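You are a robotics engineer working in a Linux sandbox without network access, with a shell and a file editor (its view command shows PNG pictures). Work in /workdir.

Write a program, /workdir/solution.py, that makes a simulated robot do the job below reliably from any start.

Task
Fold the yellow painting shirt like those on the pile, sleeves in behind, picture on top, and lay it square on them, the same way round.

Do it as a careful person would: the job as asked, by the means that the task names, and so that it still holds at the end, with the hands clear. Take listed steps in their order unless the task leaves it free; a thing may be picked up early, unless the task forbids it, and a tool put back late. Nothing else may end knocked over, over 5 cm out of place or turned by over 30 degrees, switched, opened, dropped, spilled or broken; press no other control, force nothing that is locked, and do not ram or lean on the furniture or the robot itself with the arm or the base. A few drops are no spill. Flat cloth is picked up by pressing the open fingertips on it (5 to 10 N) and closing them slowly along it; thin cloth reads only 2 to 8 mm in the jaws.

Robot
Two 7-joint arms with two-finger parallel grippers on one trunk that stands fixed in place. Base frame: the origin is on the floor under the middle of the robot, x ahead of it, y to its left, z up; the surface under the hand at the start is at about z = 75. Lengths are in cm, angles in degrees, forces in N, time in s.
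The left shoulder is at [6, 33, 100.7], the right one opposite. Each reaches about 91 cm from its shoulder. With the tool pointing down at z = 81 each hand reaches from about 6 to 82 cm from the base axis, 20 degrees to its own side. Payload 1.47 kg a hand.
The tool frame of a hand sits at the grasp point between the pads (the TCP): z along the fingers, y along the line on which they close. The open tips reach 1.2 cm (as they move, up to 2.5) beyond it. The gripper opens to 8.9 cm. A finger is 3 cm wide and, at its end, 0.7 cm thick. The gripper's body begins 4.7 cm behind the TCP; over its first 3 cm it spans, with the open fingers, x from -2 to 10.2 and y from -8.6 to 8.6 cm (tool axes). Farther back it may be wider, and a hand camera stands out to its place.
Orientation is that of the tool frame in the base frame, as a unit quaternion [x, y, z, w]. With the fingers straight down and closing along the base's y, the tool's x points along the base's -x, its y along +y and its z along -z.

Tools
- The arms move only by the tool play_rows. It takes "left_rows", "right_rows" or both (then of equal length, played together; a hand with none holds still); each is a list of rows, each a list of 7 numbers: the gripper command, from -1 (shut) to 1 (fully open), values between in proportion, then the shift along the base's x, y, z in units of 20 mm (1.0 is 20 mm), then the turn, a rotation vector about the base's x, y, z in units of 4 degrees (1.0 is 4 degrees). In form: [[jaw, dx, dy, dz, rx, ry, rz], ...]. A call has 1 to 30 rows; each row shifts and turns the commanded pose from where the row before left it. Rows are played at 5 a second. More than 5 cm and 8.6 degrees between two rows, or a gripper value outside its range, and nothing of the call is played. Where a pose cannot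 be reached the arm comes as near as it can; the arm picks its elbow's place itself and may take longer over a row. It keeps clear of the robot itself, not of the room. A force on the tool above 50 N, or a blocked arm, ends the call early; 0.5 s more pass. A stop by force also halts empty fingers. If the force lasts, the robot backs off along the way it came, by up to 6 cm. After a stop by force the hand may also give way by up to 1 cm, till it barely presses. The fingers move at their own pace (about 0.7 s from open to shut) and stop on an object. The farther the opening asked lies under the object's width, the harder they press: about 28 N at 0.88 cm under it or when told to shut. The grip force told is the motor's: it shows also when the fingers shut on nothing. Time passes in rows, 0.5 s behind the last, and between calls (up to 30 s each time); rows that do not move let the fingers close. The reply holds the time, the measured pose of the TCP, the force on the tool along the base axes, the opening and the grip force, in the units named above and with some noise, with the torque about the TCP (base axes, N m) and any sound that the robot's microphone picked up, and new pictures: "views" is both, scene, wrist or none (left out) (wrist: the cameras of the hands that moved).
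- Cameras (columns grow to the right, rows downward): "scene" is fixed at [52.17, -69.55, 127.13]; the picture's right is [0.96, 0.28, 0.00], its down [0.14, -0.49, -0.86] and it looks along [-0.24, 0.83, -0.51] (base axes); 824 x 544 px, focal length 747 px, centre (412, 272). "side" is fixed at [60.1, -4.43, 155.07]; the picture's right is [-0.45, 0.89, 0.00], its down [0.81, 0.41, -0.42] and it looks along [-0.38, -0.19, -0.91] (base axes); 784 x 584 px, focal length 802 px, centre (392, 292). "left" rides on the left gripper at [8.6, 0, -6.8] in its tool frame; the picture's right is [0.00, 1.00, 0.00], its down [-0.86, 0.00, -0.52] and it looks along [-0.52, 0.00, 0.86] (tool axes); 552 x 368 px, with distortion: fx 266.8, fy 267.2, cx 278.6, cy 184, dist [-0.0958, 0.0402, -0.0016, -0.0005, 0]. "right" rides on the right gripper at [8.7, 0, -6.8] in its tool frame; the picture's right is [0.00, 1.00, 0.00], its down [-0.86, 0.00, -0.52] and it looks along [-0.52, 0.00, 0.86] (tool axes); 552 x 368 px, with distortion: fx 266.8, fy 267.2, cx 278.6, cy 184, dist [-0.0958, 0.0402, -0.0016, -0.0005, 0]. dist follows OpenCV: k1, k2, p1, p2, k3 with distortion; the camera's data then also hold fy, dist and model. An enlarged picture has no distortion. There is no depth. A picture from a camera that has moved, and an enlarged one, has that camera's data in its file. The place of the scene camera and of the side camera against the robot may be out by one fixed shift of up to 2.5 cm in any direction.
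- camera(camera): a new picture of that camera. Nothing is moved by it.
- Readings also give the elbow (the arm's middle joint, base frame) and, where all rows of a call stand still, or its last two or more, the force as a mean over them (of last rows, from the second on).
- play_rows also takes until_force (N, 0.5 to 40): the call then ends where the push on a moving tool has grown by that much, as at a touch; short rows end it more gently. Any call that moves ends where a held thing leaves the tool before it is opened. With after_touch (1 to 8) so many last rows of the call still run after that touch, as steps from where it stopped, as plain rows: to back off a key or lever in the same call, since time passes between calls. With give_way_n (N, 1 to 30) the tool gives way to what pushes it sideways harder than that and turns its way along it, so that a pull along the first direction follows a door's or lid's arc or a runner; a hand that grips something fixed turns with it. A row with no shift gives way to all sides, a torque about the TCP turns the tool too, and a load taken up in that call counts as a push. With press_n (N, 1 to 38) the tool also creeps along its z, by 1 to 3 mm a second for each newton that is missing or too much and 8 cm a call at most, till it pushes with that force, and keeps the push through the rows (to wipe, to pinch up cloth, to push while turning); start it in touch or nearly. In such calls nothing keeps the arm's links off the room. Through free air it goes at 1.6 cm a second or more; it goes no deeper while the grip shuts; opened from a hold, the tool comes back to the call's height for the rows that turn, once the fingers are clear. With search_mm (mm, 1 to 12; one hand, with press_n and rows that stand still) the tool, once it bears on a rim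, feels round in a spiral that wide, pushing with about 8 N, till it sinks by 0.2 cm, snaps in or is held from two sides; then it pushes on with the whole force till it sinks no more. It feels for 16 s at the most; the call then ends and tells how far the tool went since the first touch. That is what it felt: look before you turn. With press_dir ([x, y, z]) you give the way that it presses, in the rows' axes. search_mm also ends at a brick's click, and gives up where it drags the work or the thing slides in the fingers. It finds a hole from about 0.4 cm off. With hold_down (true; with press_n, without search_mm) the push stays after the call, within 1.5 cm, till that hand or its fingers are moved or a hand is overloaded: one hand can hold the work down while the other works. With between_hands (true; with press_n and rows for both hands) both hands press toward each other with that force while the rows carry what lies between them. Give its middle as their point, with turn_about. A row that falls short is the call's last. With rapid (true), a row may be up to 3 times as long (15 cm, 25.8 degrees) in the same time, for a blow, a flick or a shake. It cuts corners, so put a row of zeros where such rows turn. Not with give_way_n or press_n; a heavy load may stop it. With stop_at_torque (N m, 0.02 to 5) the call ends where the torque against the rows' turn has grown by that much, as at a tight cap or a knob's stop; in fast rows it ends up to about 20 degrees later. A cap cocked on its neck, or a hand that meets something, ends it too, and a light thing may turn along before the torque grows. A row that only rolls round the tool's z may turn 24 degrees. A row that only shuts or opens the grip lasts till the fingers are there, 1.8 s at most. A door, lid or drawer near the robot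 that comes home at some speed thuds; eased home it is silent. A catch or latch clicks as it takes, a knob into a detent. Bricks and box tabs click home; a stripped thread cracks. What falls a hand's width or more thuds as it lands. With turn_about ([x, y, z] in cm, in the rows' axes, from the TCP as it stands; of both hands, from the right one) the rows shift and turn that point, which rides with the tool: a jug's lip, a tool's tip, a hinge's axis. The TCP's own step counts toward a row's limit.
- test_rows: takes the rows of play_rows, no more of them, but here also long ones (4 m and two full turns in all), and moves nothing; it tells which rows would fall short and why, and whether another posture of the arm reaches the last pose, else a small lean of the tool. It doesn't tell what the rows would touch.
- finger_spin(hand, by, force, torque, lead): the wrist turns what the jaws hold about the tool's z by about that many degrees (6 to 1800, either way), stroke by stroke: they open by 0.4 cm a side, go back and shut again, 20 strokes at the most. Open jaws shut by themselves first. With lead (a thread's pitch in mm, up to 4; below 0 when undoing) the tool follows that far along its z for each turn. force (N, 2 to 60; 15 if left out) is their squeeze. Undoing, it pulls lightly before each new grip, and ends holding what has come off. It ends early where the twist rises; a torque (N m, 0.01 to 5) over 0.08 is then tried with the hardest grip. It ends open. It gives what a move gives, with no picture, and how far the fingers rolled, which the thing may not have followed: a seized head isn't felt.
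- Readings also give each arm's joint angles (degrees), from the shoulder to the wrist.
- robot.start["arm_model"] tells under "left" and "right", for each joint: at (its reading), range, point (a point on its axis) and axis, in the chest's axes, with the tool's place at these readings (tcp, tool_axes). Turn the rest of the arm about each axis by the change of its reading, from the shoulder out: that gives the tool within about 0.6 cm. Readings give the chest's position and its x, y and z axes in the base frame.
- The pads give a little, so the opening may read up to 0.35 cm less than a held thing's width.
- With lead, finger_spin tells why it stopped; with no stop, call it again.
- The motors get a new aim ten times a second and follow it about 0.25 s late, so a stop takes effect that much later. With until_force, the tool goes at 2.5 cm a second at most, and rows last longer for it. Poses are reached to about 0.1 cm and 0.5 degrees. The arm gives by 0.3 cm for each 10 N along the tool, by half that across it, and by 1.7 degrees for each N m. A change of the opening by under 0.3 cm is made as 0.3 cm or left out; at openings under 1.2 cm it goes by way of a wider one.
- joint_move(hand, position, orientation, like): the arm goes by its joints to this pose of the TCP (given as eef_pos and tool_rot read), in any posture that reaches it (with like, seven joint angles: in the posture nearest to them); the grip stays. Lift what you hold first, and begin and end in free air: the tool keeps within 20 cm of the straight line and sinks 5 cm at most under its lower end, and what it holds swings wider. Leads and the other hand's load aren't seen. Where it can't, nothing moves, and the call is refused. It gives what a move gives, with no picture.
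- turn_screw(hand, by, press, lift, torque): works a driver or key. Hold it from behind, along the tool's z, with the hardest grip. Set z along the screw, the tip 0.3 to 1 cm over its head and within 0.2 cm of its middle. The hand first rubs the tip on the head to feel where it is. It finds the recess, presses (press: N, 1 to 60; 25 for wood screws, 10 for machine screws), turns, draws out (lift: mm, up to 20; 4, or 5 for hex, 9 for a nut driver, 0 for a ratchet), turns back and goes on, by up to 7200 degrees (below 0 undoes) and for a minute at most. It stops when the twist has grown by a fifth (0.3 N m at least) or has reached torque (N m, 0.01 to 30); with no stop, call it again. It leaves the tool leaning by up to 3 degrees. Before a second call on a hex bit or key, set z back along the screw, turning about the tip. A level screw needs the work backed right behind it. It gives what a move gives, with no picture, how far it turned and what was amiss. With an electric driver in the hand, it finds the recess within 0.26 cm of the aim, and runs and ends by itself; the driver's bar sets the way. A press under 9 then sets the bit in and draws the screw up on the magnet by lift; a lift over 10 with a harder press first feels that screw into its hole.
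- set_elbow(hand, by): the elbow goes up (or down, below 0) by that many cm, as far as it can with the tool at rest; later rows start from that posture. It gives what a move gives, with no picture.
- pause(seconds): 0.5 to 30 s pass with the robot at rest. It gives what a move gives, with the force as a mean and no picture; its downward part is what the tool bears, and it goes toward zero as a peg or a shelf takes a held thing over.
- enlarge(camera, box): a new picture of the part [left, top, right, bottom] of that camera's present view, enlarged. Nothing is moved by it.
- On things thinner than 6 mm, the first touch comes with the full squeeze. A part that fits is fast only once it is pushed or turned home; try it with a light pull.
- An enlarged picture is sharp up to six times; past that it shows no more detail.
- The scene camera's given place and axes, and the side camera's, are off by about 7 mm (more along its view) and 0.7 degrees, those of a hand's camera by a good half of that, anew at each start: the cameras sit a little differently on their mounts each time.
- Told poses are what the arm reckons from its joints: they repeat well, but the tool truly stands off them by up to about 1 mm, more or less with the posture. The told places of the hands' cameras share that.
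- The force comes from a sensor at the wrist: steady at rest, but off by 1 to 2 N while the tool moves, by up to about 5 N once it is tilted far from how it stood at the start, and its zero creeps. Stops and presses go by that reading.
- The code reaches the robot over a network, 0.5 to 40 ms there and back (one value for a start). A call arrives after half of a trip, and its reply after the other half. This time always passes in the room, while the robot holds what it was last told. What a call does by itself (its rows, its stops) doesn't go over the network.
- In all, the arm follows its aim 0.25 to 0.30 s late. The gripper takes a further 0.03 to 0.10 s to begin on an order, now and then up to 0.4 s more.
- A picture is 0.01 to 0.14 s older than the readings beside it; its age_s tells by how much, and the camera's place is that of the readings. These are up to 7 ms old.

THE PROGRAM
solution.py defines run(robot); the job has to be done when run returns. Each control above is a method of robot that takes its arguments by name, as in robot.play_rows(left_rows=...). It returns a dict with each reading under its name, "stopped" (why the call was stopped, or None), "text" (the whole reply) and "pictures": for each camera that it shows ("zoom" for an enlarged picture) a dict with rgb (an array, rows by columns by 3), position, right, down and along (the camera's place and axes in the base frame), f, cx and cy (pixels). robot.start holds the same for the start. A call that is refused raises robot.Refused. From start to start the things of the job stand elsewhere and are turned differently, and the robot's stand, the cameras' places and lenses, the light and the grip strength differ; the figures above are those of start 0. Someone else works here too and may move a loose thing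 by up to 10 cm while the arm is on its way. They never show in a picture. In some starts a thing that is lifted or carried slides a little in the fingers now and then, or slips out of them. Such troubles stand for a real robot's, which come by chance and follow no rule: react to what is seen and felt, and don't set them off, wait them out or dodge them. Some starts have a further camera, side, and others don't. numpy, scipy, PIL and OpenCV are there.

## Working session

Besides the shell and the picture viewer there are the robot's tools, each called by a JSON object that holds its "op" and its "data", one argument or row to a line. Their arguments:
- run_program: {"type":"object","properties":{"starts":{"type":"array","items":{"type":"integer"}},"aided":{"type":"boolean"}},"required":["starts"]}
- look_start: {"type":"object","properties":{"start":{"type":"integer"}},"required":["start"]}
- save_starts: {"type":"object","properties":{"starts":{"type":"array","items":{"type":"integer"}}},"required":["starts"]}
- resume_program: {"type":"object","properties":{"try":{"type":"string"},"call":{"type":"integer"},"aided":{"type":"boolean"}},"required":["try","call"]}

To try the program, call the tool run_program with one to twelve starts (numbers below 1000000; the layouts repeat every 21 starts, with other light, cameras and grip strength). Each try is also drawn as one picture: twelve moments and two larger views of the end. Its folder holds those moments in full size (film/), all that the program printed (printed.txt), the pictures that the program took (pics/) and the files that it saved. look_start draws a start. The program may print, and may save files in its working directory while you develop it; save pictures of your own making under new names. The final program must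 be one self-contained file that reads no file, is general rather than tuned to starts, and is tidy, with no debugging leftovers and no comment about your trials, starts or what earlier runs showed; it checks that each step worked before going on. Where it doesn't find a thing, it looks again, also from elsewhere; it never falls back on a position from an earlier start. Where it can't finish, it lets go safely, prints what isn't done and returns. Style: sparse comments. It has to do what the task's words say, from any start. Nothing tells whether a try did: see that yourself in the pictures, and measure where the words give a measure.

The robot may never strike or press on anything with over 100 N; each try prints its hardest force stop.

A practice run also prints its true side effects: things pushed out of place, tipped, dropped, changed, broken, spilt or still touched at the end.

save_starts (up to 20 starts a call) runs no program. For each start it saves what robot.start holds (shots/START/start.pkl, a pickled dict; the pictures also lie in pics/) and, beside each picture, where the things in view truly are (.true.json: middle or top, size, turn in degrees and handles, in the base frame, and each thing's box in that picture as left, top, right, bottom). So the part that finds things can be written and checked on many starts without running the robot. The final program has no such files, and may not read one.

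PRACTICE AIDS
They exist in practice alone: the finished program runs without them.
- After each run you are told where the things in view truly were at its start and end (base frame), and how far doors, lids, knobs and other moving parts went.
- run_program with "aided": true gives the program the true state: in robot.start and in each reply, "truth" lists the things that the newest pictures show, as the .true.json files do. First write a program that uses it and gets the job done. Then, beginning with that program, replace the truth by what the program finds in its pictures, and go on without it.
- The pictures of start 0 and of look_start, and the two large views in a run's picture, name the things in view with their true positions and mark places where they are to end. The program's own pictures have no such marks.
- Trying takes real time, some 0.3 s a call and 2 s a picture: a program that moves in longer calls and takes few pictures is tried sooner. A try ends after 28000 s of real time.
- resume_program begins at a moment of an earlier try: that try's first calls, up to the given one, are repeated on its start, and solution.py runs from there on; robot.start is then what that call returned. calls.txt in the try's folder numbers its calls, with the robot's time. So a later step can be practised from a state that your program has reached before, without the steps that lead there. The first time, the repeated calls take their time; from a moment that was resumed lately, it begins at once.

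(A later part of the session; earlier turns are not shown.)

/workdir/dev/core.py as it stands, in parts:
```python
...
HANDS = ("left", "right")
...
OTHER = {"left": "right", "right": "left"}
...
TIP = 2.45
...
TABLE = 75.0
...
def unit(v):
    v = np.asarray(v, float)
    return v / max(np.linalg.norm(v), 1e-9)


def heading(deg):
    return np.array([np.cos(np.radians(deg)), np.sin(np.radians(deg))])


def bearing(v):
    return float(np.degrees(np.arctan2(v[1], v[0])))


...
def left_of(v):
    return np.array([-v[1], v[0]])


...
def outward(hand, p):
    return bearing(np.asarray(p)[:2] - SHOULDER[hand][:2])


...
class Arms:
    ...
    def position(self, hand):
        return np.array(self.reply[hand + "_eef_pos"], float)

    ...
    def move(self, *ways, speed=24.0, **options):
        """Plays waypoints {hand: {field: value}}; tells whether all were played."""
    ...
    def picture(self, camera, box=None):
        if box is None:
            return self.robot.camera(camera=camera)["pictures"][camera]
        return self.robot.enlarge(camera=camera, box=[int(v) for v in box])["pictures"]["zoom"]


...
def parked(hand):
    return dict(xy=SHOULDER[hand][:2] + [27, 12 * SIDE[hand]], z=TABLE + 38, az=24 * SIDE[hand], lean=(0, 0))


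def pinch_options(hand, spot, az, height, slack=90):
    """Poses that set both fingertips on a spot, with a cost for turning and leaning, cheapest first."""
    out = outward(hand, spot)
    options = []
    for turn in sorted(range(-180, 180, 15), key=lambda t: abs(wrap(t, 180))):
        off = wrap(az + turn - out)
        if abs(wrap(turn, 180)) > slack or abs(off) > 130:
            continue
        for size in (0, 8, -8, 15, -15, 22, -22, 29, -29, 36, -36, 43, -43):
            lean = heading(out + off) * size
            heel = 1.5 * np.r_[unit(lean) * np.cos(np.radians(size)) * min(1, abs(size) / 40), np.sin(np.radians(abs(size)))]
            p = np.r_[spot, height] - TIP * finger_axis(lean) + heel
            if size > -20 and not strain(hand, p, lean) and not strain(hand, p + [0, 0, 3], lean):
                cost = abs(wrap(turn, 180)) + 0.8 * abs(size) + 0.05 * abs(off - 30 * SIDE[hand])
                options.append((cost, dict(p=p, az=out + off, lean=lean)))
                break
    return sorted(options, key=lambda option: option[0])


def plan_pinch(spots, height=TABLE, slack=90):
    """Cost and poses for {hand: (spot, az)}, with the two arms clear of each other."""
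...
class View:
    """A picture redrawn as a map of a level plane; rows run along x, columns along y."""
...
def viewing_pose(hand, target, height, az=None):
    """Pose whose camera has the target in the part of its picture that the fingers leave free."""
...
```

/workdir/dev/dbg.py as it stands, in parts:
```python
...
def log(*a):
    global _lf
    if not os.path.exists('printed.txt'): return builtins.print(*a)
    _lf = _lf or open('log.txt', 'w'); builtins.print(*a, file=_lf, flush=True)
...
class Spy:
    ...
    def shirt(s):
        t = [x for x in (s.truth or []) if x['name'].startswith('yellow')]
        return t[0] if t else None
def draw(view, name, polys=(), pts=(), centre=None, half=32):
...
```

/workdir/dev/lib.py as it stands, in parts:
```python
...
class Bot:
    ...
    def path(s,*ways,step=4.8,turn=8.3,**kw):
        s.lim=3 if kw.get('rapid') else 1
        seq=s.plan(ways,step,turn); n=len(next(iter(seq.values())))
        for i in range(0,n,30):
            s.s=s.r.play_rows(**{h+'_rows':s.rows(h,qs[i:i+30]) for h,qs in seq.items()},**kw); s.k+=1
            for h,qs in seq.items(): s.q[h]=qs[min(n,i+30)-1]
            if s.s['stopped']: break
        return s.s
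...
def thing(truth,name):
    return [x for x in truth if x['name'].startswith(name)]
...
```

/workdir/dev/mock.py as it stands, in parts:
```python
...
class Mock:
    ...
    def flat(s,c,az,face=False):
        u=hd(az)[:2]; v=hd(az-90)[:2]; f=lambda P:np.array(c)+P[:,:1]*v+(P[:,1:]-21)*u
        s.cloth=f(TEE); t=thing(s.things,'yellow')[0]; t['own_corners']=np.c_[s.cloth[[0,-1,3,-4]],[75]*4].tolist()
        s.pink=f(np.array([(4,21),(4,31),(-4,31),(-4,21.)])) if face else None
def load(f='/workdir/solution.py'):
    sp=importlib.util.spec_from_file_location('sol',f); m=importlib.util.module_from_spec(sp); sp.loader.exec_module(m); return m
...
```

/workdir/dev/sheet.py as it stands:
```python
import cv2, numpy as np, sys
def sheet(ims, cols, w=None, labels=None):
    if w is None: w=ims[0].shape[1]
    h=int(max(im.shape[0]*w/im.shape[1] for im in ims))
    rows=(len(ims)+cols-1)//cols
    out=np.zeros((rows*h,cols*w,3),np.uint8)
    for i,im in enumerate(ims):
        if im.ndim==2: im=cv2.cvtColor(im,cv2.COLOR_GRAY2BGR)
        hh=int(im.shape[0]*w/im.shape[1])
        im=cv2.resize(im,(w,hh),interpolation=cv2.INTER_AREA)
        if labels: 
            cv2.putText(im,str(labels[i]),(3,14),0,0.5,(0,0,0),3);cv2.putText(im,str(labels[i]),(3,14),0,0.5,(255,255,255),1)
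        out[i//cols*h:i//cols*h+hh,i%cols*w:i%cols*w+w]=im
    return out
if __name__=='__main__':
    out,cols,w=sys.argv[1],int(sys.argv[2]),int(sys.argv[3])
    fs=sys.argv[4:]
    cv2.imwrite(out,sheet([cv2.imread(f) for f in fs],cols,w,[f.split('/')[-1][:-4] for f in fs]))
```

```bash
cd /workdir && cat dev/dbg.py dev/e3.py dev/grid.py; ls runs runs/008_start8
```

```text
# ---- development hooks
import builtins, os, pickle, time, sys
np.set_printoptions(precision=1, suppress=True, linewidth=200)
_lf = None
def log(*a):
    global _lf
    if not os.path.exists('printed.txt'): return builtins.print(*a)
    _lf = _lf or open('log.txt', 'w'); builtins.print(*a, file=_lf, flush=True)
def START():
    return int(os.getcwd().split('start')[-1].split('_')[0])
class Spy:
    def __init__(s, r):
        s.r = r; s.start = r.start; s.Refused = r.Refused; s.k = 0; s.truth = r.start.get('truth'); s.t0 = time.time(); s.clock = r.start['clock']; s.last = r.start
    def __getattr__(s, name):
        f = getattr(s.r, name)
        def g(**kw):
            d = f(**kw); s.k += 1
            fr = sys._getframe(1); names = []
            while fr and len(names) < 4:
                if fr.f_code.co_name not in ('move', 'picture', '<dictcomp>', '<listcomp>', '<module>'): names.append(fr.f_code.co_name)
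                fr = fr.f_back
            if name in ('camera', 'enlarge'):
                p = d['pictures']['zoom' if name == 'enlarge' else kw['camera']]
                if d.get('truth'): s.truth = d['truth']
                pickle.dump({'pic': {k: v for k, v in p.items() if k != 'rgb'}, 'truth': d.get('truth'), 'by': names}, open(f'p{s.k:03d}.pkl', 'wb'))
                cv2.imwrite(f'p{s.k:03d}.jpg', p['rgb'][..., ::-1], [1, 97, cv2.IMWRITE_JPEG_SAMPLING_FACTOR, cv2.IMWRITE_JPEG_SAMPLING_FACTOR_444])
                p['k'] = s.k
            elif 'clock' in d:
                hs = [h for h in HANDS if h + '_rows' in kw] or HANDS
                n = len(kw.get(hs[0] + '_rows', []))
                txt = ''
                for h in hs:
                    e = ''
                    if h + '_rows' in kw and hasattr(s, 'last'):
                        e = f" e={np.linalg.norm(np.array(s.last[h+'_eef_pos']) + 2*np.sum(kw[h+'_rows'],0)[1:4] - d[h+'_eef_pos']):.1f}"
                    txt += f" |{h[0]} {np.array(d[h+'_eef_pos'])}{e} F{np.array(d[h+'_force'])} w={d[h+'_gripper_width']} J{np.round(d[h+'_joint angles']).astype(int).tolist()}".replace(', ', ',')
                log(f"#{s.k} {names[0]} t={d['clock']:.1f}(+{d['clock']-s.clock:.1f},{n}r) R={time.time()-s.t0:.0f}{txt}", ('STOP ' + d['stopped'][:90]) if d['stopped'] else '')
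                s.clock = d['clock']; s.last = d
            return d
        return g
    def shirt(s):
        t = [x for x in (s.truth or []) if x['name'].startswith('yellow')]
        return t[0] if t else None
def draw(view, name, polys=(), pts=(), centre=None, half=32):
    im = np.ascontiguousarray(view.rgb[..., ::-1]).copy()
    cols = [(255, 0, 255), (255, 80, 0), (0, 0, 255), (255, 255, 255), (0, 0, 0)]
    for i, p in enumerate(polys): cv2.polylines(im, [np.round(view.cells(np.asarray(p)[:, :2]) * 16).astype(np.int32)], True, cols[i % 5], 1, cv2.LINE_AA, 4)
    for i, p in enumerate(pts): cv2.circle(im, tuple(np.round(view.cells(np.asarray(p)[:2])).astype(int).tolist()), 3, cols[i % 5], -1)
    c = view.cells(centre) if centre is not None else np.array(im.shape[:2]) / 2
    n = int(2 * half / CELL)
    im = cv2.getRectSubPix(im, (n, n), (float(c[0]), float(c[1])))[::-1, ::-1]
    if name: cv2.imwrite(name + '.jpg', im, [1, 92])
    return np.ascontiguousarray(im)
def loadpic(f):
    d = pickle.load(open(f + '.pkl', 'rb')); d['pic']['rgb'] = cv2.imread(f + '.jpg')[..., ::-1].copy(); return d
def guarded(f):
    def run(robot):
        import traceback
        try: f(Spy(robot))
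        except Exception as e:
            log(traceback.format_exc()); builtins.print('EXC', repr(e)[:100])
    return run

class Job:
    def __init__(self, robot):
        self.arms = Arms(robot); self.robot = robot; self.nv = 0
    def survey(self):
        a = self.arms
        spots = {h: np.array([52.0, 28.0 * SIDE[h]]) for h in HANDS}
        a.move({h: viewing_pose(h, spots[h], 68) for h in HANDS})
        views = [View(a.picture(h), (55, 0), TABLE + 2, 90) for h in HANDS]
        pts = []; blobs = []
        for h in HANDS:
            v = View(views[HANDS.index(h)].pic, (55, 0), TABLE, 90)
            pts.append(v.outlines(cv2.morphologyEx((v.table).astype(np.uint8), cv2.MORPH_OPEN, disc(1.5)))[0])
        self.table = hull(np.vstack(pts))
        for v in views:
            for c in v.outlines(v.cloth):
                if depth_in(self.table, centroid(c)) > 0:
                    blobs.append((v.whole(c), np.count_nonzero(v.fill(c) & v.pink) * CELL ** 2, c))
        self.pile = max(blobs, key=lambda b: (b[1] > 10, b[0], b[1]))[2]
        heap = max([b for b in blobs if depth_in(self.pile, centroid(b[2])) < -2], key=lambda b: (b[0], signed_area(b[2])))[2]
        draw(views[1], 'survey', [self.table, self.pile, heap], half=90)
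        self.near = np.min(self.table[:, 0]); self.left = self.table[:, 1].max(); self.right = self.pile[:, 1].max()
        log('table', self.near, self.left, self.right)
        self.where = centroid(heap)
    def look(self, height=66, name=None):
        a = self.arms
        for _ in range(3):
            h = 'left' if self.where[1] > 0 else 'right'
            a.move({h: viewing_pose(h, self.where, height), OTHER[h]: parked(OTHER[h])})
            v = View(a.picture(h, [86, 0, 466, 253]), self.where, TABLE + 0.4)
            c = v.outlines(v.cloth & (cv2.dilate(v.fill(self.pile), disc(2)) == 0))[0]
            self.where = centroid(c)
            if v.whole(c): break
        self.view, self.outline = v, c
        t = self.robot.shirt(); self.nv += 1
        draw(v, name or f'v{self.nv:02d}', [], t['own_corners'] + [t['neck']] if t else [], self.where)
        log('LOOK', self.nv, 'call', self.robot.k, 'area', round(signed_area(c)), 'pink', round(v.pink[v.fill(c)>0].sum()*CELL**2), t and (t['lies_open'], t['own_corners'], t['neck']))
        return c
    def pinch(self, spots, w=4.0, height=None, press=7):
        a = self.arms
        _, poses = plan_pinch(spots)
        if poses is None: raise Trouble('reach')
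        log('pinch', {h: (p['p'], round(p['az']), p['lean']) for h, p in poses.items()})
        a.move({h: dict(p, p=p['p'] + [0, 0, 9], w=w) for h, p in poses.items()}, {**{h: dict(p, p=p['p'] + [0, 0, 0.4]) for h, p in poses.items()}, 'speed': 14})
        a.move({**{h: {} for h in poses}, 'rows': 3}, {**{h: dict(w=0, by=[0.1,0,0]) for h in poses}, 'rows': 7}, {**{h: {} for h in poses}, 'rows': 2}, press_n=press)
    def lay(self, hands, width=None, outwards=False):
        a = self.arms
        y = (self.left + self.right) / 2
        w0 = dist(a.position('left'), a.position('right'))
        def at(x, z, w, **k): return {h: dict(p=[x, y + SIDE[h] * w / 2, z], **k) for h in HANDS}
        end = max(self.near + 6, 32)
        x0 = min(end + 48, 72)
        up = at(min(x0, 60), TABLE + 46, w0 - 1, lean=(0, 0))
        for h in HANDS: up[h]['az'] = a.pose[h][3] + wrap(90 - bearing(a.position('left') - a.position('right')))
        for h in HANDS: up[h]['az'] = np.clip(up[h]['az'], outward(h, up[h]['p']) - 130, outward(h, up[h]['p']) + 130)
        a.move(both(by=[0, 0, 8]), up)
        if width is None:
            a.move(at(min(x0, 60), TABLE + 46, 54), speed=4, until_force=4)
            width = dist(a.position('left'), a.position('right')) - 1.0
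        log('width', width)
        a.picture('side')
        a.move(at(x0, TABLE + 44, width), at(end + 4, TABLE + 5.5, width), at(end, TABLE + 3.8, width), {**both(w=5), 'rows': 1}, both(by=[-2, 0, 8]))
        self.where = np.array([end + 18, y])
def tips(c):
    hl = cv2.approxPolyDP(hull(c).astype(np.float32), 1.2, True)[:, 0].astype(float)
    return hl if signed_area(hl) > 0 else hl[::-1]
def inset(c, p, d=1.6):
    near = c[np.linalg.norm(c - p, axis=1) < 4]
    return p + unit(near.mean(0) - p + 0.01 * unit(centroid(c) - p)) * d
@guarded
def run(robot):
    j = Job(robot); j.survey()
    held = None
    for it in range(4):
        c = j.look(); t = robot.shirt(); A, B = np.array(t['own_corners'])[:2, :2]
        hl = tips(c); n = len(hl); width = None
        if t['lies_open'] > .9 and it > 0: break
        if it > 0 and max(depth_in(c, A), depth_in(c, B)) < 1.2 and dist(A, B) > 18:
            pair = [c[np.argmin(np.linalg.norm(c - q, axis=1))] for q in (A, B)]; log('by truth')
        elif held is None:
            pair = max(((p, q) for p in hl for q in hl), key=lambda e: abs((e[0] - e[1]) @ [0.3, 1]))
        else:
            edges = [(hl[i], hl[(i + k) % n]) for i in range(n) for k in (1, 2) if k == 1 or abs(signed_area([hl[i], hl[(i + 1) % n], hl[(i + 2) % n]])) < 40]
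            edges = [e for e in edges if max(e[0][0], e[1][0]) > max(j.near, 26) + 16 and plan_pinch({h: (p, 90) for h, p in zip(HANDS, sorted(e, key=lambda p: -p[1]))})[1]]
            pair = max(edges or [(hl[np.argmax(hl[:, 1])], hl[np.argmin(hl[:, 1])])], key=lambda e: dist(*e))
        pair = sorted(pair, key=lambda p: -p[1])
        if abs(pair[0][1] - pair[1][1]) < abs(pair[0][0] - pair[1][0]) * .4:
            log('radial pair')
        az = bearing(pair[0] - pair[1])
        j.pinch({h: (inset(c, p), az) for h, p in zip(HANDS, pair)})
        j.lay(HANDS); held = True
    else: j.look()
import sys,glob,os; sys.path.insert(0,'/workdir/dev')
from sheet import *
# grid.py run width names... [@starts]
run,w=sys.argv[1],int(sys.argv[2]); names=[a for a in sys.argv[3:] if a[0]!='@']; sel=[a[1:] for a in sys.argv[3:] if a[0]=='@']
ims=[];L=[]
ds=sorted(glob.glob(f'/workdir/runs/{run}_*'),key=lambda d:int(d.split('start')[-1].split('_')[0]))
for d in ds:
    s=d.split('start')[-1]
    if sel and s not in sel: continue
    for n in names:
        f=sorted(glob.glob(f'{d}/{n}.jpg')+glob.glob(f'{d}/{n}.png'))
        ims.append(cv2.imread(f[-1]) if f else np.zeros((20,40,3),np.uint8)); L.append(s+' '+(os.path.basename(f[-1])[:-4] if f else n))
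cols=len(names)*max(1,1700//(w*len(names)))
cv2.imwrite('/workdir/pics/a.png',sheet(ims,cols,w,L))
runs:
002_start1
004_start7
005_start15
005_start7
006_start1
006_start15
006_start20
006_start6
006_start7
006_start9
007_start0
007_start1
007_start11
007_start17
007_start19
007_start20
007_start5
007_start7
007_start8
007_start9
008_start0
008_start1
008_start11
008_start17
008_start19
008_start20
008_start5
008_start7
008_start8
008_start9

runs/008_start8:
calls.txt
film
film.png
log.txt
p002.jpg
p002.pkl
p003.jpg
p003.pkl
p005.jpg
p005.pkl
p010.jpg
p010.pkl
p013.jpg
p013.pkl
p018.jpg
p018.pkl
p021.jpg
p021.pkl
p026.jpg
p026.pkl
p029.jpg
p029.pkl
p034.jpg
p034.pkl
p037.jpg
p037.pkl
pics
printed.txt
solution.py
survey.jpg
v01.jpg
v02.jpg
v03.jpg
v04.jpg
v05.jpg
```

```bash
cd /workdir && cat runs/008_start8/log.txt | cut -c1-260 | tail -30; cat runs/008_start8/calls.txt | tail -5; python3 dev/grid.py 008 420 v01 v04 v05 p037 @8 @9
```

```text
pinch {'left': (array([67.4, -1.1, 77.6]), 47, array([5.5, 5.8])), 'right': (array([ 54.4, -25.2,  77.5]), 62, array([0., 0.]))}
#14 pinch t=40.3(+4.4,18r) R=300 |l [67.5 -1.1 77.9] e=0.1 F[ 0.   0.3 -0.3] w=4.09 J[23,61,16,56,-25,64,88] |r [ 54.3 -25.2  77.9] e=0.1 F[-0.2  0.1  0.4] w=3.95 J[-20,24,29,124,-19,37,-38] 
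#15 pinch t=49.3(+9.0,12r) R=377 |l [67.7 -1.1 77.8] e=0.2 F[-1.   1.4  7.2] w=0.39 J[23,61,16,57,-25,63,88] |r [ 54.6 -25.   77.8] e=0.2 F[-1.2  0.7  7. ] w=0.59 J[-19,24,29,123,-19,36,-39] 
#16 lay t=52.8(+3.5,10r) R=412 |l [ 59.9   4.4 120.5] e=0.5 F[ 0.8 -0.1 -0.1] w=0.36 J[17,20,16,58,-6,86,106] |r [ 59.9 -22.  120.5] e=0.5 F[-0.4 -0.1 -0.4] w=0.56 J[-14,19,38,58,-13,99,-72] 
#17 lay t=54.9(+2.1,18r) R=427 |l [ 59.9   7.2 120.6] e=11.0 F[ 0.4 -2.6  0.3] w=0.36 J[14,15,15,64,-4,83,103] |r [ 59.9 -24.7 120.7] e=11.1 F[-0.2  2.3 -0.3] w=0.56 J[-18,18,37,60,-11,98,-76] STOP stopped in row 5 (right hand): the force on the tool changed b
width 30.980156347335136
#19 lay t=60.5(+5.6,19r) R=482 |l [30.1  6.7 86.7] e=0.2 F[ 0.3 -0.1  0.2] w=5.01 J[26,-21,25,158,5,31,123] |r [ 30.1 -24.3  86.8] e=0.1 F[ 0.1  0.1 -0.1] w=4.96 J[-15,-32,36,157,18,61,-85] 
#20 look t=64.1(+3.6,11r) R=489 |l [ 33.   44.9 113. ] e=0.1 F[0.5 0.  0. ] w=5.01 J[27,-42,-30,119,-20,98,25] |r [ 44.6 -11.8 131.9] e=0.0 F[0.3 0.3 0.2] w=8.88 J[-38,-11,54,68,13,100,-8] 
LOOK 3 call 21 area 1360 pink 0 (0.9, [[29.3, -21.7, 76.9], [30.8, 6.1, 75.7], [61.5, 4.3, 77.9], [59.9, -31.5, 75.2]], [69.5, -12.0, 75.2])
radial pair
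pinch {'left': (array([ 29. , -22.2,  77.5]), -18, array([ 0., -0.])), 'right': (array([ 59.5, -32.3,  77.5]), -18, array([ 0., -0.]))}
#22 pinch t=68.8(+4.7,20r) R=498 |l [ 28.9 -22.1  77.8] e=0.0 F[ 0.2 -0.4  0.2] w=4.09 J[61,38,8,96,-7,46,54] |r [ 59.5 -32.2  77.9] e=0.1 F[-0.4 -0.4  0. ] w=4.0 J[-35,35,39,112,-31,44,40] 
#23 pinch t=77.8(+9.0,12r) R=578 |l [ 29.1 -22.2  77.7] e=0.2 F[0.5 0.9 6.8] w=0.39 J[61,38,8,96,-7,46,53] |r [ 59.7 -32.2  77.8] e=0.2 F[-0.3  1.1  7. ] w=0.31 J[-35,35,39,112,-31,44,40] 
#24 lay t=81.3(+3.5,14r) R=608 |l [ 59.9   7.  120.5] e=0.6 F[0.5 0.  0.3] w=0.25 J[20,19,8,57,-4,88,-62] |r [ 59.9 -24.4 120.6] e=0.4 F[0. 0. 0.] w=0.31 J[-17,19,38,57,-13,100,106] 
#25 lay t=83.7(+2.4,15r) R=625 |l [ 59.9  10.2 120.5] e=8.1 F[ 0.3 -3.3  0.1] w=0.25 J[16,15,8,64,-1,86,-67] |r [ 59.8 -27.9 120.7] e=7.9 F[ 0.   3.5 -0.1] w=0.31 J[-21,18,37,59,-11,100,102] STOP stopped in row 6 (left hand): the force on the tool changed by a
width 37.04072817389278
#27 lay t=88.8(+5.1,19r) R=665 |l [30.1  9.9 86.9] e=0.2 F[0.4 0.1 0. ] w=4.96 J[28,-23,20,158,3,38,-46] |r [ 30.1 -27.4  86.8] e=0.1 F[ 0.1  0.  -0.4] w=5.04 J[-20,-32,34,158,17,63,89] 
#28 look t=92.6(+3.8,16r) R=669 |l [ 33.   45.1 112.9] e=0.1 F[ 0.1  0.  -0.1] w=4.96 J[-17,-34,-4,120,-3,93,3] |r [ 44.7 -11.7 131.9] e=0.1 F[0.  0.1 0.3] w=8.68 J[6,-6,20,68,3,100,-2] 
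LOOK 4 call 29 area 1306 pink 0 (0.88, [[26.5, 3.2, 75.2], [54.5, 13.3, 75.8], [70.8, -10.0, 75.1], [29.7, -27.9, 76.0]], [53.8, -27.4, 75.2])
by truth
radial pair
pinch {'left': (array([53.8, 11.5, 77.5]), 20, array([0., 0.])), 'right': (array([28.4,  2.2, 77.5]), 20, array([0., 0.]))}
#30 pinch t=96.2(+3.6,15r) R=678 |l [53.8 11.5 77.8] e=0.1 F[ 0.1 -0.1  0. ] w=4.09 J[4,28,21,115,-16,40,55] |r [28.3  2.2 77.9] e=0.0 F[-0.1  0.   0.2] w=4.0 J[15,14,41,139,-18,31,50] 
#31 pinch t=104.1(+7.9,12r) R=747 |l [54.  11.3 77.7] e=0.3 F[ 0.6 -0.9  6.8] w=0.56 J[4,28,21,116,-16,38,55] |r [28.5  2.2 77.7] e=0.2 F[ 0.1 -0.5  7. ] w=0.53 J[16,14,40,140,-18,30,51] 
#32 lay t=108.3(+4.2,14r) R=778 |l [ 59.8   4.5 120.4] e=0.7 F[ 0.6 -0.4 -0.1] w=0.39 J[17,19,15,59,-5,84,120] |r [ 59.9 -21.8 120.7] e=0.4 F[ 0.   0.  -0.4] w=0.45 J[-3,19,22,55,-8,100,-74] 
#33 lay t=110.4(+2.1,18r) R=792 |l [ 59.8   7.1 120.5] e=11.1 F[ 0.7 -3.1  0.1] w=0.39 J[14,15,14,64,-3,83,118] |r [ 59.9 -24.4 120.7] e=11.4 F[-0.2  3.1 -0.1] w=0.45 J[-7,15,21,61,-5,97,-78] STOP stopped in row 5 (left hand): the force on the tool changed by 
width 30.54124442694042
#35 lay t=116.3(+5.9,19r) R=829 |l [30.1  6.5 86.8] e=0.1 F[0.3 0.  0.1] w=5.04 J[27,-21,24,158,3,31,139] |r [ 30.  -24.2  86.9] e=0.1 F[-0.3  0.   0.2] w=5.01 J[-2,-29,24,158,11,60,-79] 
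#36 look t=119.1(+2.8,11r) R=833 |l [ 32.9  45.1 113. ] e=0.1 F[ 0.1 -0.2 -0.1] w=5.04 J[32,-45,-32,119,-23,100,28] |r [ 44.7 -11.7 131.9] e=0.1 F[0.  0.3 0.3] w=8.88 J[-20,-7,41,68,7,100,-4] 
LOOK 5 call 37 area 1436 pink 0 (0.96, [[30.6, -25.4, 75.3], [29.9, 6.2, 75.9], [60.0, 10.2, 75.1], [61.7, -29.5, 75.1]], [71.4, -9.3, 75.2])
33 110.4 s play_rows
34 110.4 s camera
35 116.3 s play_rows
36 119.1 s play_rows
37 119.1 s enlarge
```

View /workdir/pics/a.png

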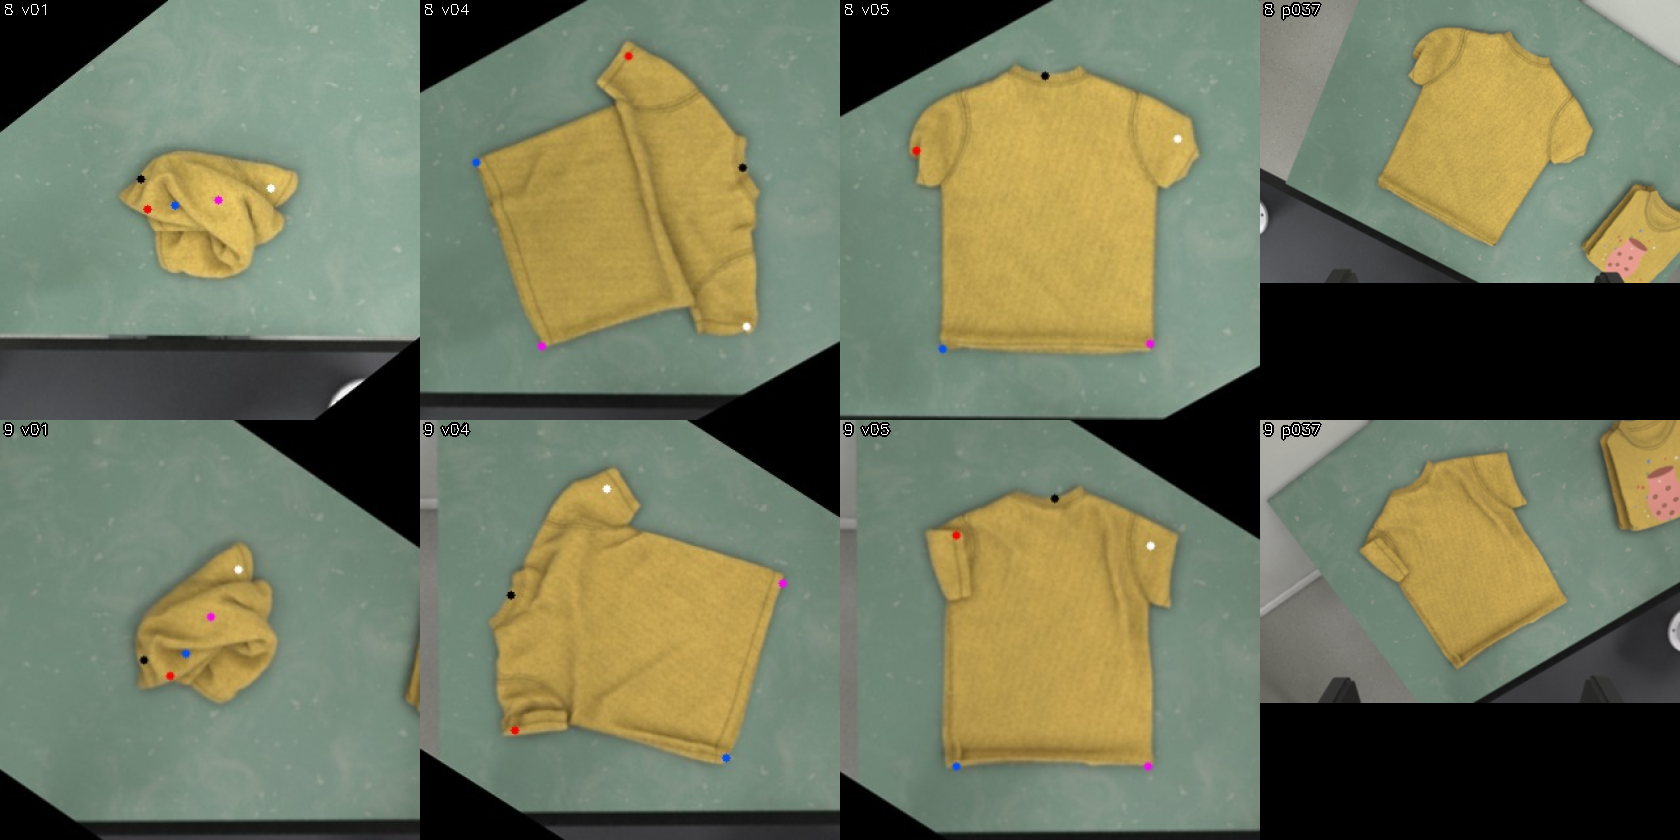

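View /workdir/start0/pics/000_side.png

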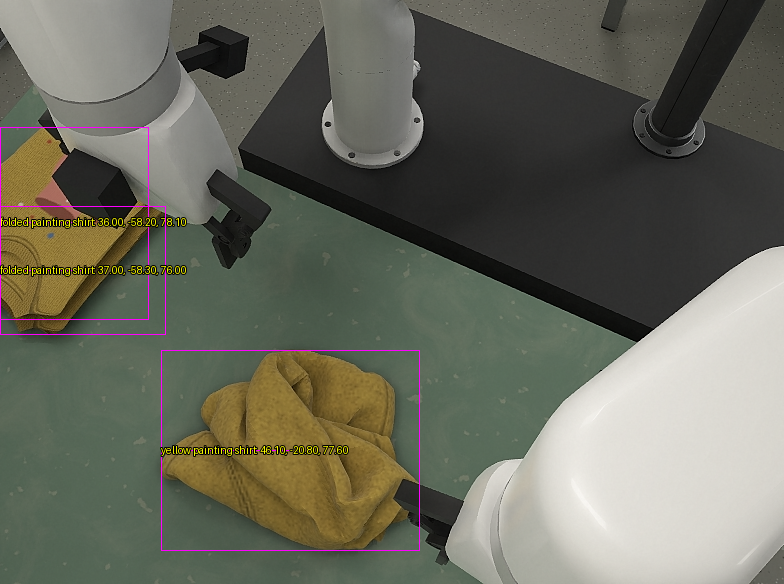

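```bash
cd /workdir && cat dev/mock.py | head -120; cat shots/8/pics/*right*.true.json | head -60
```

```text
import sys, os, json, glob, importlib.util
sys.path.insert(0,'/workdir/dev')
from kin import *
class Refused(Exception): pass
TEE=np.array([(15.5,0),(15.5,26),(19,24.5),(24,33),(14,39),(6,42),(0,40.5),(-6,42),(-14,39),(-24,33),(-19,24.5),(-15.5,26),(-15.5,0)],float)
class Mock:
    Refused=Refused
    def __init__(s,n,table=None):
        s.start=pickle.load(open(f'/workdir/shots/{n}/start.pkl','rb')); th={}
        for f in glob.glob(f'/workdir/shots/{n}/pics/*.true.json')+glob.glob(f'/workdir/shots/{(n+21)%42 if (n+21)%42<40 else n}/pics/*.true.json'):
            for t in json.load(open(f))['things']: th[(t['name'],t['centre'][2])]=t
        s.things=list(th.values()); s.start['truth']=s.things
        s.q={h:np.array(s.start[h+'_joint angles']) for h in HANDS}; s.w={h:8.9 for h in HANDS}; s.t=0
        sh=thing(s.things,'yellow')[0]; s.cloth=np.array(sh['corners'])[:,:2]; s.pink=None
        s.pile=max(thing(s.things,'folded'),key=lambda t:t['centre'][2])
        T=json.load(open('/workdir/dev/tables.json')); s.table=T[n%21]
    def state(s,**k):
        d=dict(clock=s.t,stopped=None,text='',pictures={},truth=s.things,**k)
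        for h in HANDS:
            p,R,_,_=K[h].fk(s.q[h]); d.update({h+'_eef_pos':p.tolist(),h+'_tool_rot':Rot.from_matrix(R).as_quat().tolist(),h+'_force':[0,0,0],h+'_gripper_width':max(.3,s.w[h]),h+'_gripper_force':20 if s.w[h]<.3 else 0,h+'_joint angles':s.q[h].tolist()})
        return d
    def play_rows(s,left_rows=None,right_rows=None,**k):
        lim=3 if k.get('rapid') else 1
        for h,rows in(('left',left_rows),('right',right_rows)):
            if rows is None: continue
            assert 1<=len(rows)<=30
            p,R,_,_=K[h].fk(s.q[h]); R=Rot.from_matrix(R); worst=0
            for r in rows:
                r=np.array(r); assert abs(r[0])<=1 and np.linalg.norm(r[1:4])<=2.5*lim and np.linalg.norm(r[4:])<=2.15*lim
                p=p+2*r[1:4]; R=Rot.from_rotvec(4*r[4:],degrees=True)*R; s.q[h],e=K[h].ik(s.q[h],p,R); s.w[h]=(r[0]+1)*4.45; worst=max(worst,e)
            if worst>.6: print(f'!!! {h} short by {worst:.1f} -> {p} {np.round(s.q[h])}')
            n=len(rows)
        if left_rows and right_rows: assert len(left_rows)==len(right_rows)
        s.t+=n*.2+.5
        d=s.state()
        if k.get('until_force'): d['stopped']='force'
        return d
    def pause(s,seconds): s.t+=seconds; return s.state()
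    def cam(s,c,box=None):
        if c in HANDS:
            p,R,_,_=K[c].fk(s.q[c]); C=R@np.array([[0,1,0],[-.8565,0,-.5162],[-.5162,0,.8565]]).T
            pic=dict(position=p+R@CAMP,right=C[:,0],down=C[:,1],along=C[:,2],f=267.,cx=276.,cy=184.)
        else: pic={k:v for k,v in s.start['pictures'][c].items()}
        if box is not None:
            z=min(552/(box[2]-box[0]),368/(box[3]-box[1])); pic.update(f=pic['f']*z,cx=276-((box[0]+box[2])/2-pic['cx'])*z,cy=184-((box[1]+box[3])/2-pic['cy'])*z)
        im=np.full((368,552,3),(150,150,140),np.uint8); uv=np.stack(np.meshgrid(np.arange(552),np.arange(368)),-1)
        def paint(poly,z,col):
            X=onplane(pic,uv,z); m=np.zeros((800,1200),np.uint8); cv2.fillPoly(m,[np.round((np.array(poly)+[0,120])[:,::-1]*5).astype(np.int32)],255)
            im[(cv2.remap(m,((X[...,1]+120)*5).astype(np.float32),(X[...,0]*5).astype(np.float32),1)>127)&(rays(pic,uv)[...,2]<0)]=col
        x0,x1,y0,y1=s.table; paint([(x0,y0),(x1,y0),(x1,y1),(x0,y1)],75,(120,146,124)); paint(s.cloth,75.3,(190,160,76))
        if s.pink is not None: paint(s.pink,75.3,(215,148,130))
        c0=np.array(s.pile['centre'][:2]); u=hd(s.pile['yaw']+90)[:2]; v=hd(s.pile['yaw']+180)[:2]
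        paint([c0+u*a+v*b for a,b in[(-11.4,-9.4),(10,-9.4),(11.4,-5),(10.3,0),(11.4,5),(10,9.4),(-11.4,9.4)]],79.2,(190,160,76))
        paint([c0+u*(-6+5*np.cos(t))+v*3.8*np.sin(t) for t in np.arange(0,6.3,.3)],79.2,(215,148,130))
        pic['rgb']=np.clip(im+np.random.randn(368,552,3)*2,0,255).astype(np.uint8); return pic
    def camera(s,camera): return dict(s.state(),pictures={camera:s.cam(camera)})
    def enlarge(s,camera,box): return dict(s.state(),pictures={'zoom':s.cam(camera,box)})
    def flat(s,c,az,face=False):
        u=hd(az)[:2]; v=hd(az-90)[:2]; f=lambda P:np.array(c)+P[:,:1]*v+(P[:,1:]-21)*u
        s.cloth=f(TEE); t=thing(s.things,'yellow')[0]; t['own_corners']=np.c_[s.cloth[[0,-1,3,-4]],[75]*4].tolist()
        s.pink=f(np.array([(4,21),(4,31),(-4,31),(-4,21.)])) if face else None
def load(f='/workdir/solution.py'):
    sp=importlib.util.spec_from_file_location('sol',f); m=importlib.util.module_from_spec(sp); sp.loader.exec_module(m); return m
if __name__=='__main__':
    m=load()
    for n in map(int,sys.argv[1:]):
        os.makedirs(f'/tmp/mock/0_start{n}',exist_ok=True); os.chdir(f'/tmp/mock/0_start{n}'); print('=====',n); m.run(Mock(n))
{"time_s": 0.0, "things": [{"name": "yellow painting shirt", "centre": [38.5, -8.7, 77.6], "corners": [[29.6, -13.5, 78.1], [44.0, -21.1, 75.7], [46.0, -0.1, 75.8], [29.7, -1.0, 75.5]], "top_z": 82.3, "own_corners": [[39.9, -10.1, 75.1], [39.1, -3.4, 75.1], [38.5, 0.8, 75.5], [41.7, -18.1, 75.1]], "lies_open": 0.24, "neck": [43.1, 1.8, 75.1], "box": [366, -9, 563, 149]}, {"name": "folded painting shirt", "centre": [48.8, -54.3, 78.1], "size": [18.9, 22.9, 2.1], "yaw": -96.0, "tilt": 0, "foot_top_z": [77.1, 79.2], "box": [22, 63, 187, 227]}, {"name": "folded painting shirt", "centre": [49.8, -54.6, 76.0], "size":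 [18.9, 22.9, 2.1], "yaw": -99.0, "tilt": 0, "foot_top_z": [74.8, 77.2], "box": [164, 82, 193, 218]}]}
```

```bash
cd /workdir && cat > dev/f1.py <<'E'

class Job:
    def __init__(self, robot):
        self.arms = Arms(robot); self.robot = robot; self.nv = 0
        self.pile = max([t for t in robot.truth if t['name'].startswith('folded')], key=lambda t: t['centre'][2])
    def look(self, where, height=55, box=(126, 20, 426, 220), half=30, z=0.4):
        a = self.arms
        h = 'left' if where[1] > 0 else 'right'
        a.move({h: viewing_pose(h, where, height), OTHER[h]: parked(OTHER[h])})
        v = View(a.picture(h, box), where, TABLE + z)
        t = self.robot.shirt(); self.nv += 1
        draw(v, f'v{self.nv:02d}', [], t['own_corners'] + [t['neck']] if t else [], where, half)
        log('LOOK', self.nv, 'call', self.robot.k, t)
        return v
    def pinch(self, spots, w=4.0, press=7, rows=4, height=TABLE):
        "spots: [(point, inward)]"
        a = self.arms
        plans = []
        for hs in ([HANDS, HANDS[::-1]] if len(spots) == 2 else [['right']]):
            cost, poses = plan_pinch({h: (p, bearing(d) + 90) for h, (p, d) in zip(hs, spots)}, height)
            plans.append((cost, hs, poses))
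        cost, hs, poses = min(plans, key=lambda p: p[0])
        log('pinch', cost, {h: (p['p'], round(p['az']), p['lean']) for h, p in poses.items()})
        a.move({h: dict(p, p=p['p'] + [0, 0, 9], w=w) for h, p in poses.items()}, {**{h: dict(p, p=p['p'] + [0, 0, 0.4]) for h, p in poses.items()}, 'speed': 14})
        a.move({**{h: {} for h in poses}, 'rows': 2}, {**{h: dict(w=0, by=np.r_[d * w * 0.4, 0]) for h, (p, d) in zip(hs, spots)}, 'rows': rows}, {**{h: {} for h in poses}, 'rows': 1}, press_n=press)
        return hs
    def arc(self, hs, targets, rise, end_z, n=10, rowsper=1):
        a = self.arms
        p0 = {h: a.position(h) for h in hs}
        ways = []
        for s in np.linspace(0, 1, n + 1)[1:]:
            way = {'rows': rowsper}
            for h, t, r in zip(hs, targets, rise):
                k = (1 - np.cos(np.pi * s)) / 2 * 0.6 + 0.4 * s
                way[h] = dict(xy=p0[h][:2] + (t - p0[h][:2]) * k, z=p0[h][2] + (end_z - p0[h][2]) * s + r * np.sin(np.pi * s) ** 0.8)
            ways.append(way)
        a.move(*ways[:n // 2]); a.picture('scene')
        a.move(*ways[n // 2:]); a.picture('scene')
        a.move({**{h: dict(w=3.5) for h in hs}, 'rows': 1}, {h: dict(by=[0, 0, 8]) for h in hs})
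@guarded
def run(robot):
    j = Job(robot); a = j.arms
    t = robot.shirt(); A, B = np.array(t['own_corners'])[:2, :2]; N = np.array(t['neck'][:2])
    O = (A + B) / 2; u = unit(N - O); v = left_of(u)
    at = lambda p, q: O + u * p + v * q
    j.look(at(21, 0), 55, (66, 0, 486, 280))
    for b in [(176, 150, 316, 243), (256, 150, 396, 243)]: a.picture('left' if at(21, 0)[1] > 0 else 'right', b)
    for s in (1, -1):
        hs = j.pinch([(at(2.2, s * 13.8), -s * v), (at(31, s * 18), -s * v)])
        j.arc(hs, [at(2.2, s * 5.2), at(31, s * 1.0)], [3.5, 6.5], TABLE + TIP + 1.0)
        j.look(at(21, 0), 55, (66, 0, 486, 280))
    hs = j.pinch([(at(2.2, s * 7), u) for s in (1, -1)])
    j.arc(hs, [at(37.5, s * 7) for s in (1, -1)], [14, 14], TABLE + TIP + 2.0, n=16)
    j.look(at(30, 0), 45)
    hs = j.pinch([(at(23, 0), u)], height=TABLE + 1.5)
    P = np.array(j.pile['centre'][:2]); pu = heading(j.pile['yaw'] + 90)
    az = a.pose['right'][3]
    a.move({'right': dict(by=np.r_[u * 6, 10])}, {'right': dict(by=np.r_[u * 8, 18])}, speed=14)
    a.picture('scene')
    turn = bearing(pu) - bearing(u); turn += 180 if az < outward('right', P) else -180
    top = 79.2
    a.move({'right': dict(p=np.r_[P + pu * 11, top + 25], az=az + turn)})
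    a.picture('scene')
    a.move({'right': dict(p=np.r_[P + pu * 9, top + 21])}, {'right': dict(p=np.r_[P + pu * -2, top + 15])}, {'right': dict(p=np.r_[P + pu * -9, top + TIP + 1.5])}, speed=10)
    a.picture('scene')
    a.move({'right': dict(w=4), 'rows': 1}, {'right': dict(by=[0, 0, 10])})
    j.look(P, 45, z=5)
    a.picture('scene')
E
cat dev/core.py dev/dbg.py dev/f1.py > solution.py
cat > /tmp/m1.py <<'E'
import sys,os; sys.path.insert(0,'/workdir/dev')
from mock import *
m=load(); os.makedirs('/tmp/mock/0_start8',exist_ok=True); os.chdir('/tmp/mock/0_start8')
r=Mock(8); r.flat((51,-9),0); thing(r.things,'yellow')[0]['neck']=[71.4,-9,75]; m.run(r)
E
python3 /tmp/m1.py | cut -c1-230
```

```text
#1 look t=5.9(+5.9,27r) R=0 |l [ 33.   44.9 113. ] e=0.1 F[0 0 0] w=8.88 J[-21,-34,-2,120,-1,93,2] |r [ 45.6 -11.9 120.9] e=0.1 F[0 0 0] w=8.9 J[25,-16,2,100,1,79,-1] 
LOOK 1 call 2 {'name': 'yellow painting shirt', 'centre': [38.5, -8.7, 77.6], 'corners': [[29.6, -13.5, 78.1], [44.0, -21.1, 75.7], [46.0, -0.1, 75.8], [29.7, -1.0, 75.5]], 'top_z': 82.3, 'own_corners': [[30.0, -24.5, 75.0], [30.0
pinch 1.5849312219858334 {'right': (array([32.2,  4.8, 77.5]), 0, array([0., 0.])), 'left': (array([61. ,  9. , 77.5]), 0, array([0., 0.]))}
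#5 pinch t=9.4(+3.5,15r) R=0 |l [61.   9.  77.9] e=0.0 F[0 0 0] w=4.0 J[19,38,6,95,-5,47,27] |r [32.2  4.8 77.9] e=0.0 F[0 0 0] w=4.0 J[51,17,5,131,-2,33,57] 
#6 pinch t=11.3(+1.9,7r) R=0 |l [61.   7.4 77.9] e=0.0 F[0 0 0] w=0.3 J[22,39,4,94,-3,47,27] |r [32.2  3.2 77.8] e=0.0 F[0 0 0] w=0.3 J[51,15,3,134,-2,32,55] 
#7 arc t=12.8(+1.5,5r) R=0 |l [61.  -0.3 84.7] e=0.0 F[0 0 0] w=0.3 J[30,41,2,79,-1,60,32] |r [32.2 -0.3 81.6] e=0.0 F[0 0 0] w=0.3 J[50,5,1,139,0,36,51] 
#9 arc t=14.3(+1.5,5r) R=1 |l [61.  -8.  78.4] e=0.0 F[0 0 0] w=0.3 J[36,56,1,63,-1,61,37] |r [32.2 -3.8 78.5] e=0.0 F[0 0 0] w=0.3 J[48,6,0,145,0,29,48] 
#11 arc t=15.4(+1.1,3r) R=1 |l [61.  -8.  86.4] e=0.0 F[0 0 0] w=3.5 J[36,51,1,58,0,71,37] |r [32.2 -3.8 86.5] e=0.0 F[0 0 0] w=3.5 J[48,-6,0,142,0,44,48] 
#12 look t=18.7(+3.3,14r) R=1 |l [ 33.  45. 113.] e=0.0 F[0 0 0] w=3.5 J[0,-35,-15,120,-9,94,11] |r [ 45.6 -11.9 120.8] e=0.0 F[0 0 0] w=8.9 J[36,-16,-6,100,-2,79,2] 
LOOK 2 call 13 {'name': 'yellow painting shirt', 'centre': [38.5, -8.7, 77.6], 'corners': [[29.6, -13.5, 78.1], [44.0, -21.1, 75.7], [46.0, -0.1, 75.8], [29.7, -1.0, 75.5]], 'top_z': 82.3, 'own_corners': [[30.0, -24.5, 75.0], [30.
pinch 103.36194190769766 {'right': (array([ 32.3, -22.8,  77.8]), 0, array([-15.,  -0.])), 'left': (array([ 60.8, -26.7,  77.9]), -60, array([ 18. , -31.2]))}
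#14 pinch t=23.4(+4.7,21r) R=1 |l [ 60.8 -26.7  78.3] e=0.0 F[0 0 0] w=4.0 J[41,65,10,63,5,18,-22] |r [ 32.3 -22.8  78.2] e=0.0 F[0 0 0] w=4.0 J[21,-3,-3,154,7,43,13] 
#15 pinch t=25.3(+1.9,7r) R=1 |l [ 60.8 -25.1  78.3] e=0.0 F[0 0 0] w=0.3 J[39,62,11,68,5,16,-24] |r [ 32.3 -21.2  78.2] e=0.0 F[0 0 0] w=0.3 J[22,-2,-1,153,8,43,15] 
#16 arc t=26.8(+1.5,5r) R=1 |l [ 60.9 -17.5  84.9] e=0.0 F[0 0 0] w=0.3 J[29,45,16,89,8,14,-30] |r [ 32.2 -17.7  81.8] e=0.0 F[0 0 0] w=0.3 J[25,-6,1,150,9,50,20] 
#18 arc t=28.3(+1.5,5r) R=1 |l [ 61.  -10.   78.5] e=0.0 F[0 0 0] w=0.3 J[15,47,25,101,8,4,-40] |r [ 32.2 -14.2  78.5] e=0.0 F[0 0 0] w=0.3 J[29,2,3,148,11,44,23] 
#20 arc t=29.4(+1.1,3r) R=1 |l [ 61.  -10.   86.5] e=0.0 F[0 0 0] w=3.5 J[15,37,25,102,9,12,-38] |r [ 32.2 -14.2  86.4] e=0.0 F[0 0 0] w=3.5 J[29,-10,2,144,9,59,25] 
#21 look t=32.7(+3.3,14r) R=1 |l [ 33.  45. 113.] e=0.0 F[0 0 0] w=3.5 J[-12,-34,-7,120,-4,93,5] |r [ 45.6 -11.9 120.8] e=0.0 F[0 0 0] w=8.9 J[31,-16,-2,100,-1,79,1] 
LOOK 3 call 22 {'name': 'yellow painting shirt', 'centre': [38.5, -8.7, 77.6], 'corners': [[29.6, -13.5, 78.1], [44.0, -21.1, 75.7], [46.0, -0.1, 75.8], [29.7, -1.0, 75.5]], 'top_z': 82.3, 'own_corners': [[30.0, -24.5, 75.0], [30.
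Traceback (most recent call last):
  File "/workdir/solution.py", line 396, in run
    try: f(Spy(robot))
         ~^^^^^^^^^^^^
  File "/workdir/solution.py", line 451, in run
    hs = j.pinch([(at(2.2, s * 7), u) for s in (1, -1)])
  File "/workdir/solution.py", line 422, in pinch
    log('pinch', cost, {h: (p['p'], round(p['az']), p['lean']) for h, p in poses.items()})
                                                                           ^^^^^^^^^^^
AttributeError: 'NoneType' object has no attribute 'items'

EXC AttributeError("'NoneType' object has no attribute 'items'")
```

```bash
cd /workdir && python3 - <<'E'
s=open('dev/core.py').read()
s=s.replace("""                options.append((cost, dict(p=p, az=out + off, lean=lean)))
                break
""","""                options.append((cost, dict(p=p, az=out + off, lean=lean)))
                if size:
                    break
""").replace("for size in (0, 8, -8, 15, -15, 22, -22, 29, -29, 36, -36, 43, -43):","for size in (0, -8, 8, -15, 15, 22, 29, 36, 43):").replace("if size > -20 and not strain","if not strain").replace("[:120]","[:300]")
open('dev/core.py','w').write(s)
s=open('dev/f1.py').read()
s=s.replace("""    for s in (1, -1):
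        hs = j.pinch([(at(2.2, s * 13.8), -s * v), (at(31, s * 18), -s * v)])
        j.arc(hs, [at(2.2, s * 5.2), at(31, s * 1.0)], [3.5, 6.5], TABLE + TIP + 1.0)
        j.look(at(21, 0), 55, (66, 0, 486, 280))
""","""    s = 1
    hs = j.pinch([(at(2.2, s * 13.8), -s * v), (at(31, s * 18), -s * v)])
    j.arc(hs, [at(2.2, s * 5.2), at(31, s * 1.0)], [3.5, 6.5], TABLE + TIP + 1.0)
    j.look(at(21, 0), 55, (66, 0, 486, 280))
    s = -1
    hs = j.pinch([(at(29, s * 18), -s * v)])
    j.arc(hs, [at(29, s * 1.0)], [6.5], TABLE + TIP + 1.5)
    j.look(at(21, 0), 55, (66, 0, 486, 280))
    hs = j.pinch([(at(2.2, s * 13.8), -s * v)])
    j.arc(hs, [at(2.2, s * 5.2)], [3.5], TABLE + TIP + 1.0)
    j.look(at(21, 0), 55, (66, 0, 486, 280))
""").replace("log('LOOK', self.nv, 'call', self.robot.k, t)","log('LOOK', self.nv, 'call', self.robot.k, t and {k: t[k] for k in t if k not in ('name', 'box')})")
open('dev/f1.py','w').write(s)
E
cat dev/core.py dev/dbg.py dev/f1.py > solution.py; python3 /tmp/m1.py | cut -c1-200 | grep -v '^#.*\(arc\|look\)' | grep -v LOOK
```

```text
pinch 1.5849312219858334 {'right': (array([32.2,  4.8, 77.5]), 0, array([0., 0.])), 'left': (array([61. ,  9. , 77.5]), 0, array([0., 0.]))}
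#5 pinch t=9.4(+3.5,15r) R=0 |l [61.   9.  77.9] e=0.0 F[0 0 0] w=4.0 J[19,38,6,95,-5,47,27] |r [32.2  4.8 77.9] e=0.0 F[0 0 0] w=4.0 J[51,17,5,131,-2,33,57] 
#6 pinch t=11.3(+1.9,7r) R=0 |l [61.   7.4 77.9] e=0.0 F[0 0 0] w=0.3 J[22,39,4,94,-3,47,27] |r [32.2  3.2 77.8] e=0.0 F[0 0 0] w=0.3 J[51,15,3,134,-2,32,55] 
pinch 1.1770591810640667 {'right': (array([ 59. , -27. ,  77.5]), 0, array([ 0., -0.]))}
#14 pinch t=21.8(+3.1,13r) R=1 |r [ 59.  -27.   77.9] e=0.0 F[0 0 0] w=4.0 J[10,28,-3,114,2,39,5] 
#15 pinch t=23.7(+1.9,7r) R=1 |r [ 59.  -25.4  77.9] e=0.0 F[0 0 0] w=0.3 J[10,28,-2,113,2,39,7] 
pinch 12.436419553797627 {'right': (array([ 32.3, -22.8,  77.8]), 0, array([-15.,  -0.]))}
#23 pinch t=32.8(+2.9,12r) R=1 |r [ 32.3 -22.8  78.2] e=0.0 F[0 0 0] w=4.0 J[20,-3,-2,154,7,43,13] 
#24 pinch t=34.7(+1.9,7r) R=1 |r [ 32.3 -21.2  78.2] e=0.0 F[0 0 0] w=0.3 J[21,-2,0,153,8,43,15] 
pinch 105.1419876844181 {'left': (array([32.2, -2. , 77.5]), -45, array([ 0., -0.])), 'right': (array([ 32.3, -16.2,  77.9]), 120, array([-14.5,  25.1]))}
#32 pinch t=44.8(+3.9,17r) R=2 |l [32.2 -2.  77.9] e=0.0 F[0 0 0] w=4.0 J[47,14,6,136,-3,31,10] |r [ 32.3 -16.2  78.3] e=0.0 F[0 0 0] w=4.0 J[36,-1,-18,155,45,42,-140] 
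#33 pinch t=46.7(+1.9,7r) R=2 |l [33.8 -2.  77.9] e=0.0 F[0 0 0] w=0.3 J[47,15,4,134,-2,32,8] |r [ 33.9 -16.2  78.3] e=0.0 F[0 0 0] w=0.3 J[31,2,-13,152,45,43,-140] 
pinch 4.352529850354307 {'right': (array([53., -9., 79.]), -90, array([ 0., -0.]))}
#41 pinch t=59.6(+4.3,19r) R=2 |r [53.  -9.  79.4] e=0.0 F[0 0 0] w=4.0 J[28,25,0,115,0,40,117] 
#42 pinch t=61.5(+1.9,7r) R=2 |r [54.6 -9.  79.3] e=0.0 F[0 0 0] w=0.3 J[27,27,0,111,0,42,116] 
#43 run t=64.6(+3.1,13r) R=2 |r [ 68.6  -9.  107.3] e=0.0 F[0 0 0] w=0.3 J[21,34,0,56,0,79,111] 
#45 run t=69.5(+4.9,22r) R=2 |r [ 59.7 -55.4 104.2] e=0.0 F[0 0 0] w=0.3 J[-26,14,1,89,8,69,-112] 
#47 run t=73.4(+3.9,17r) R=2 |r [ 39.8 -53.4  83.2] e=0.0 F[0 0 0] w=0.3 J[-31,-4,-3,148,18,30,-133] 
#49 run t=74.7(+1.3,4r) R=2 |r [ 39.8 -53.4  93.1] e=0.0 F[0 0 0] w=4.0 J[-32,-16,-3,142,11,49,-126] 
```

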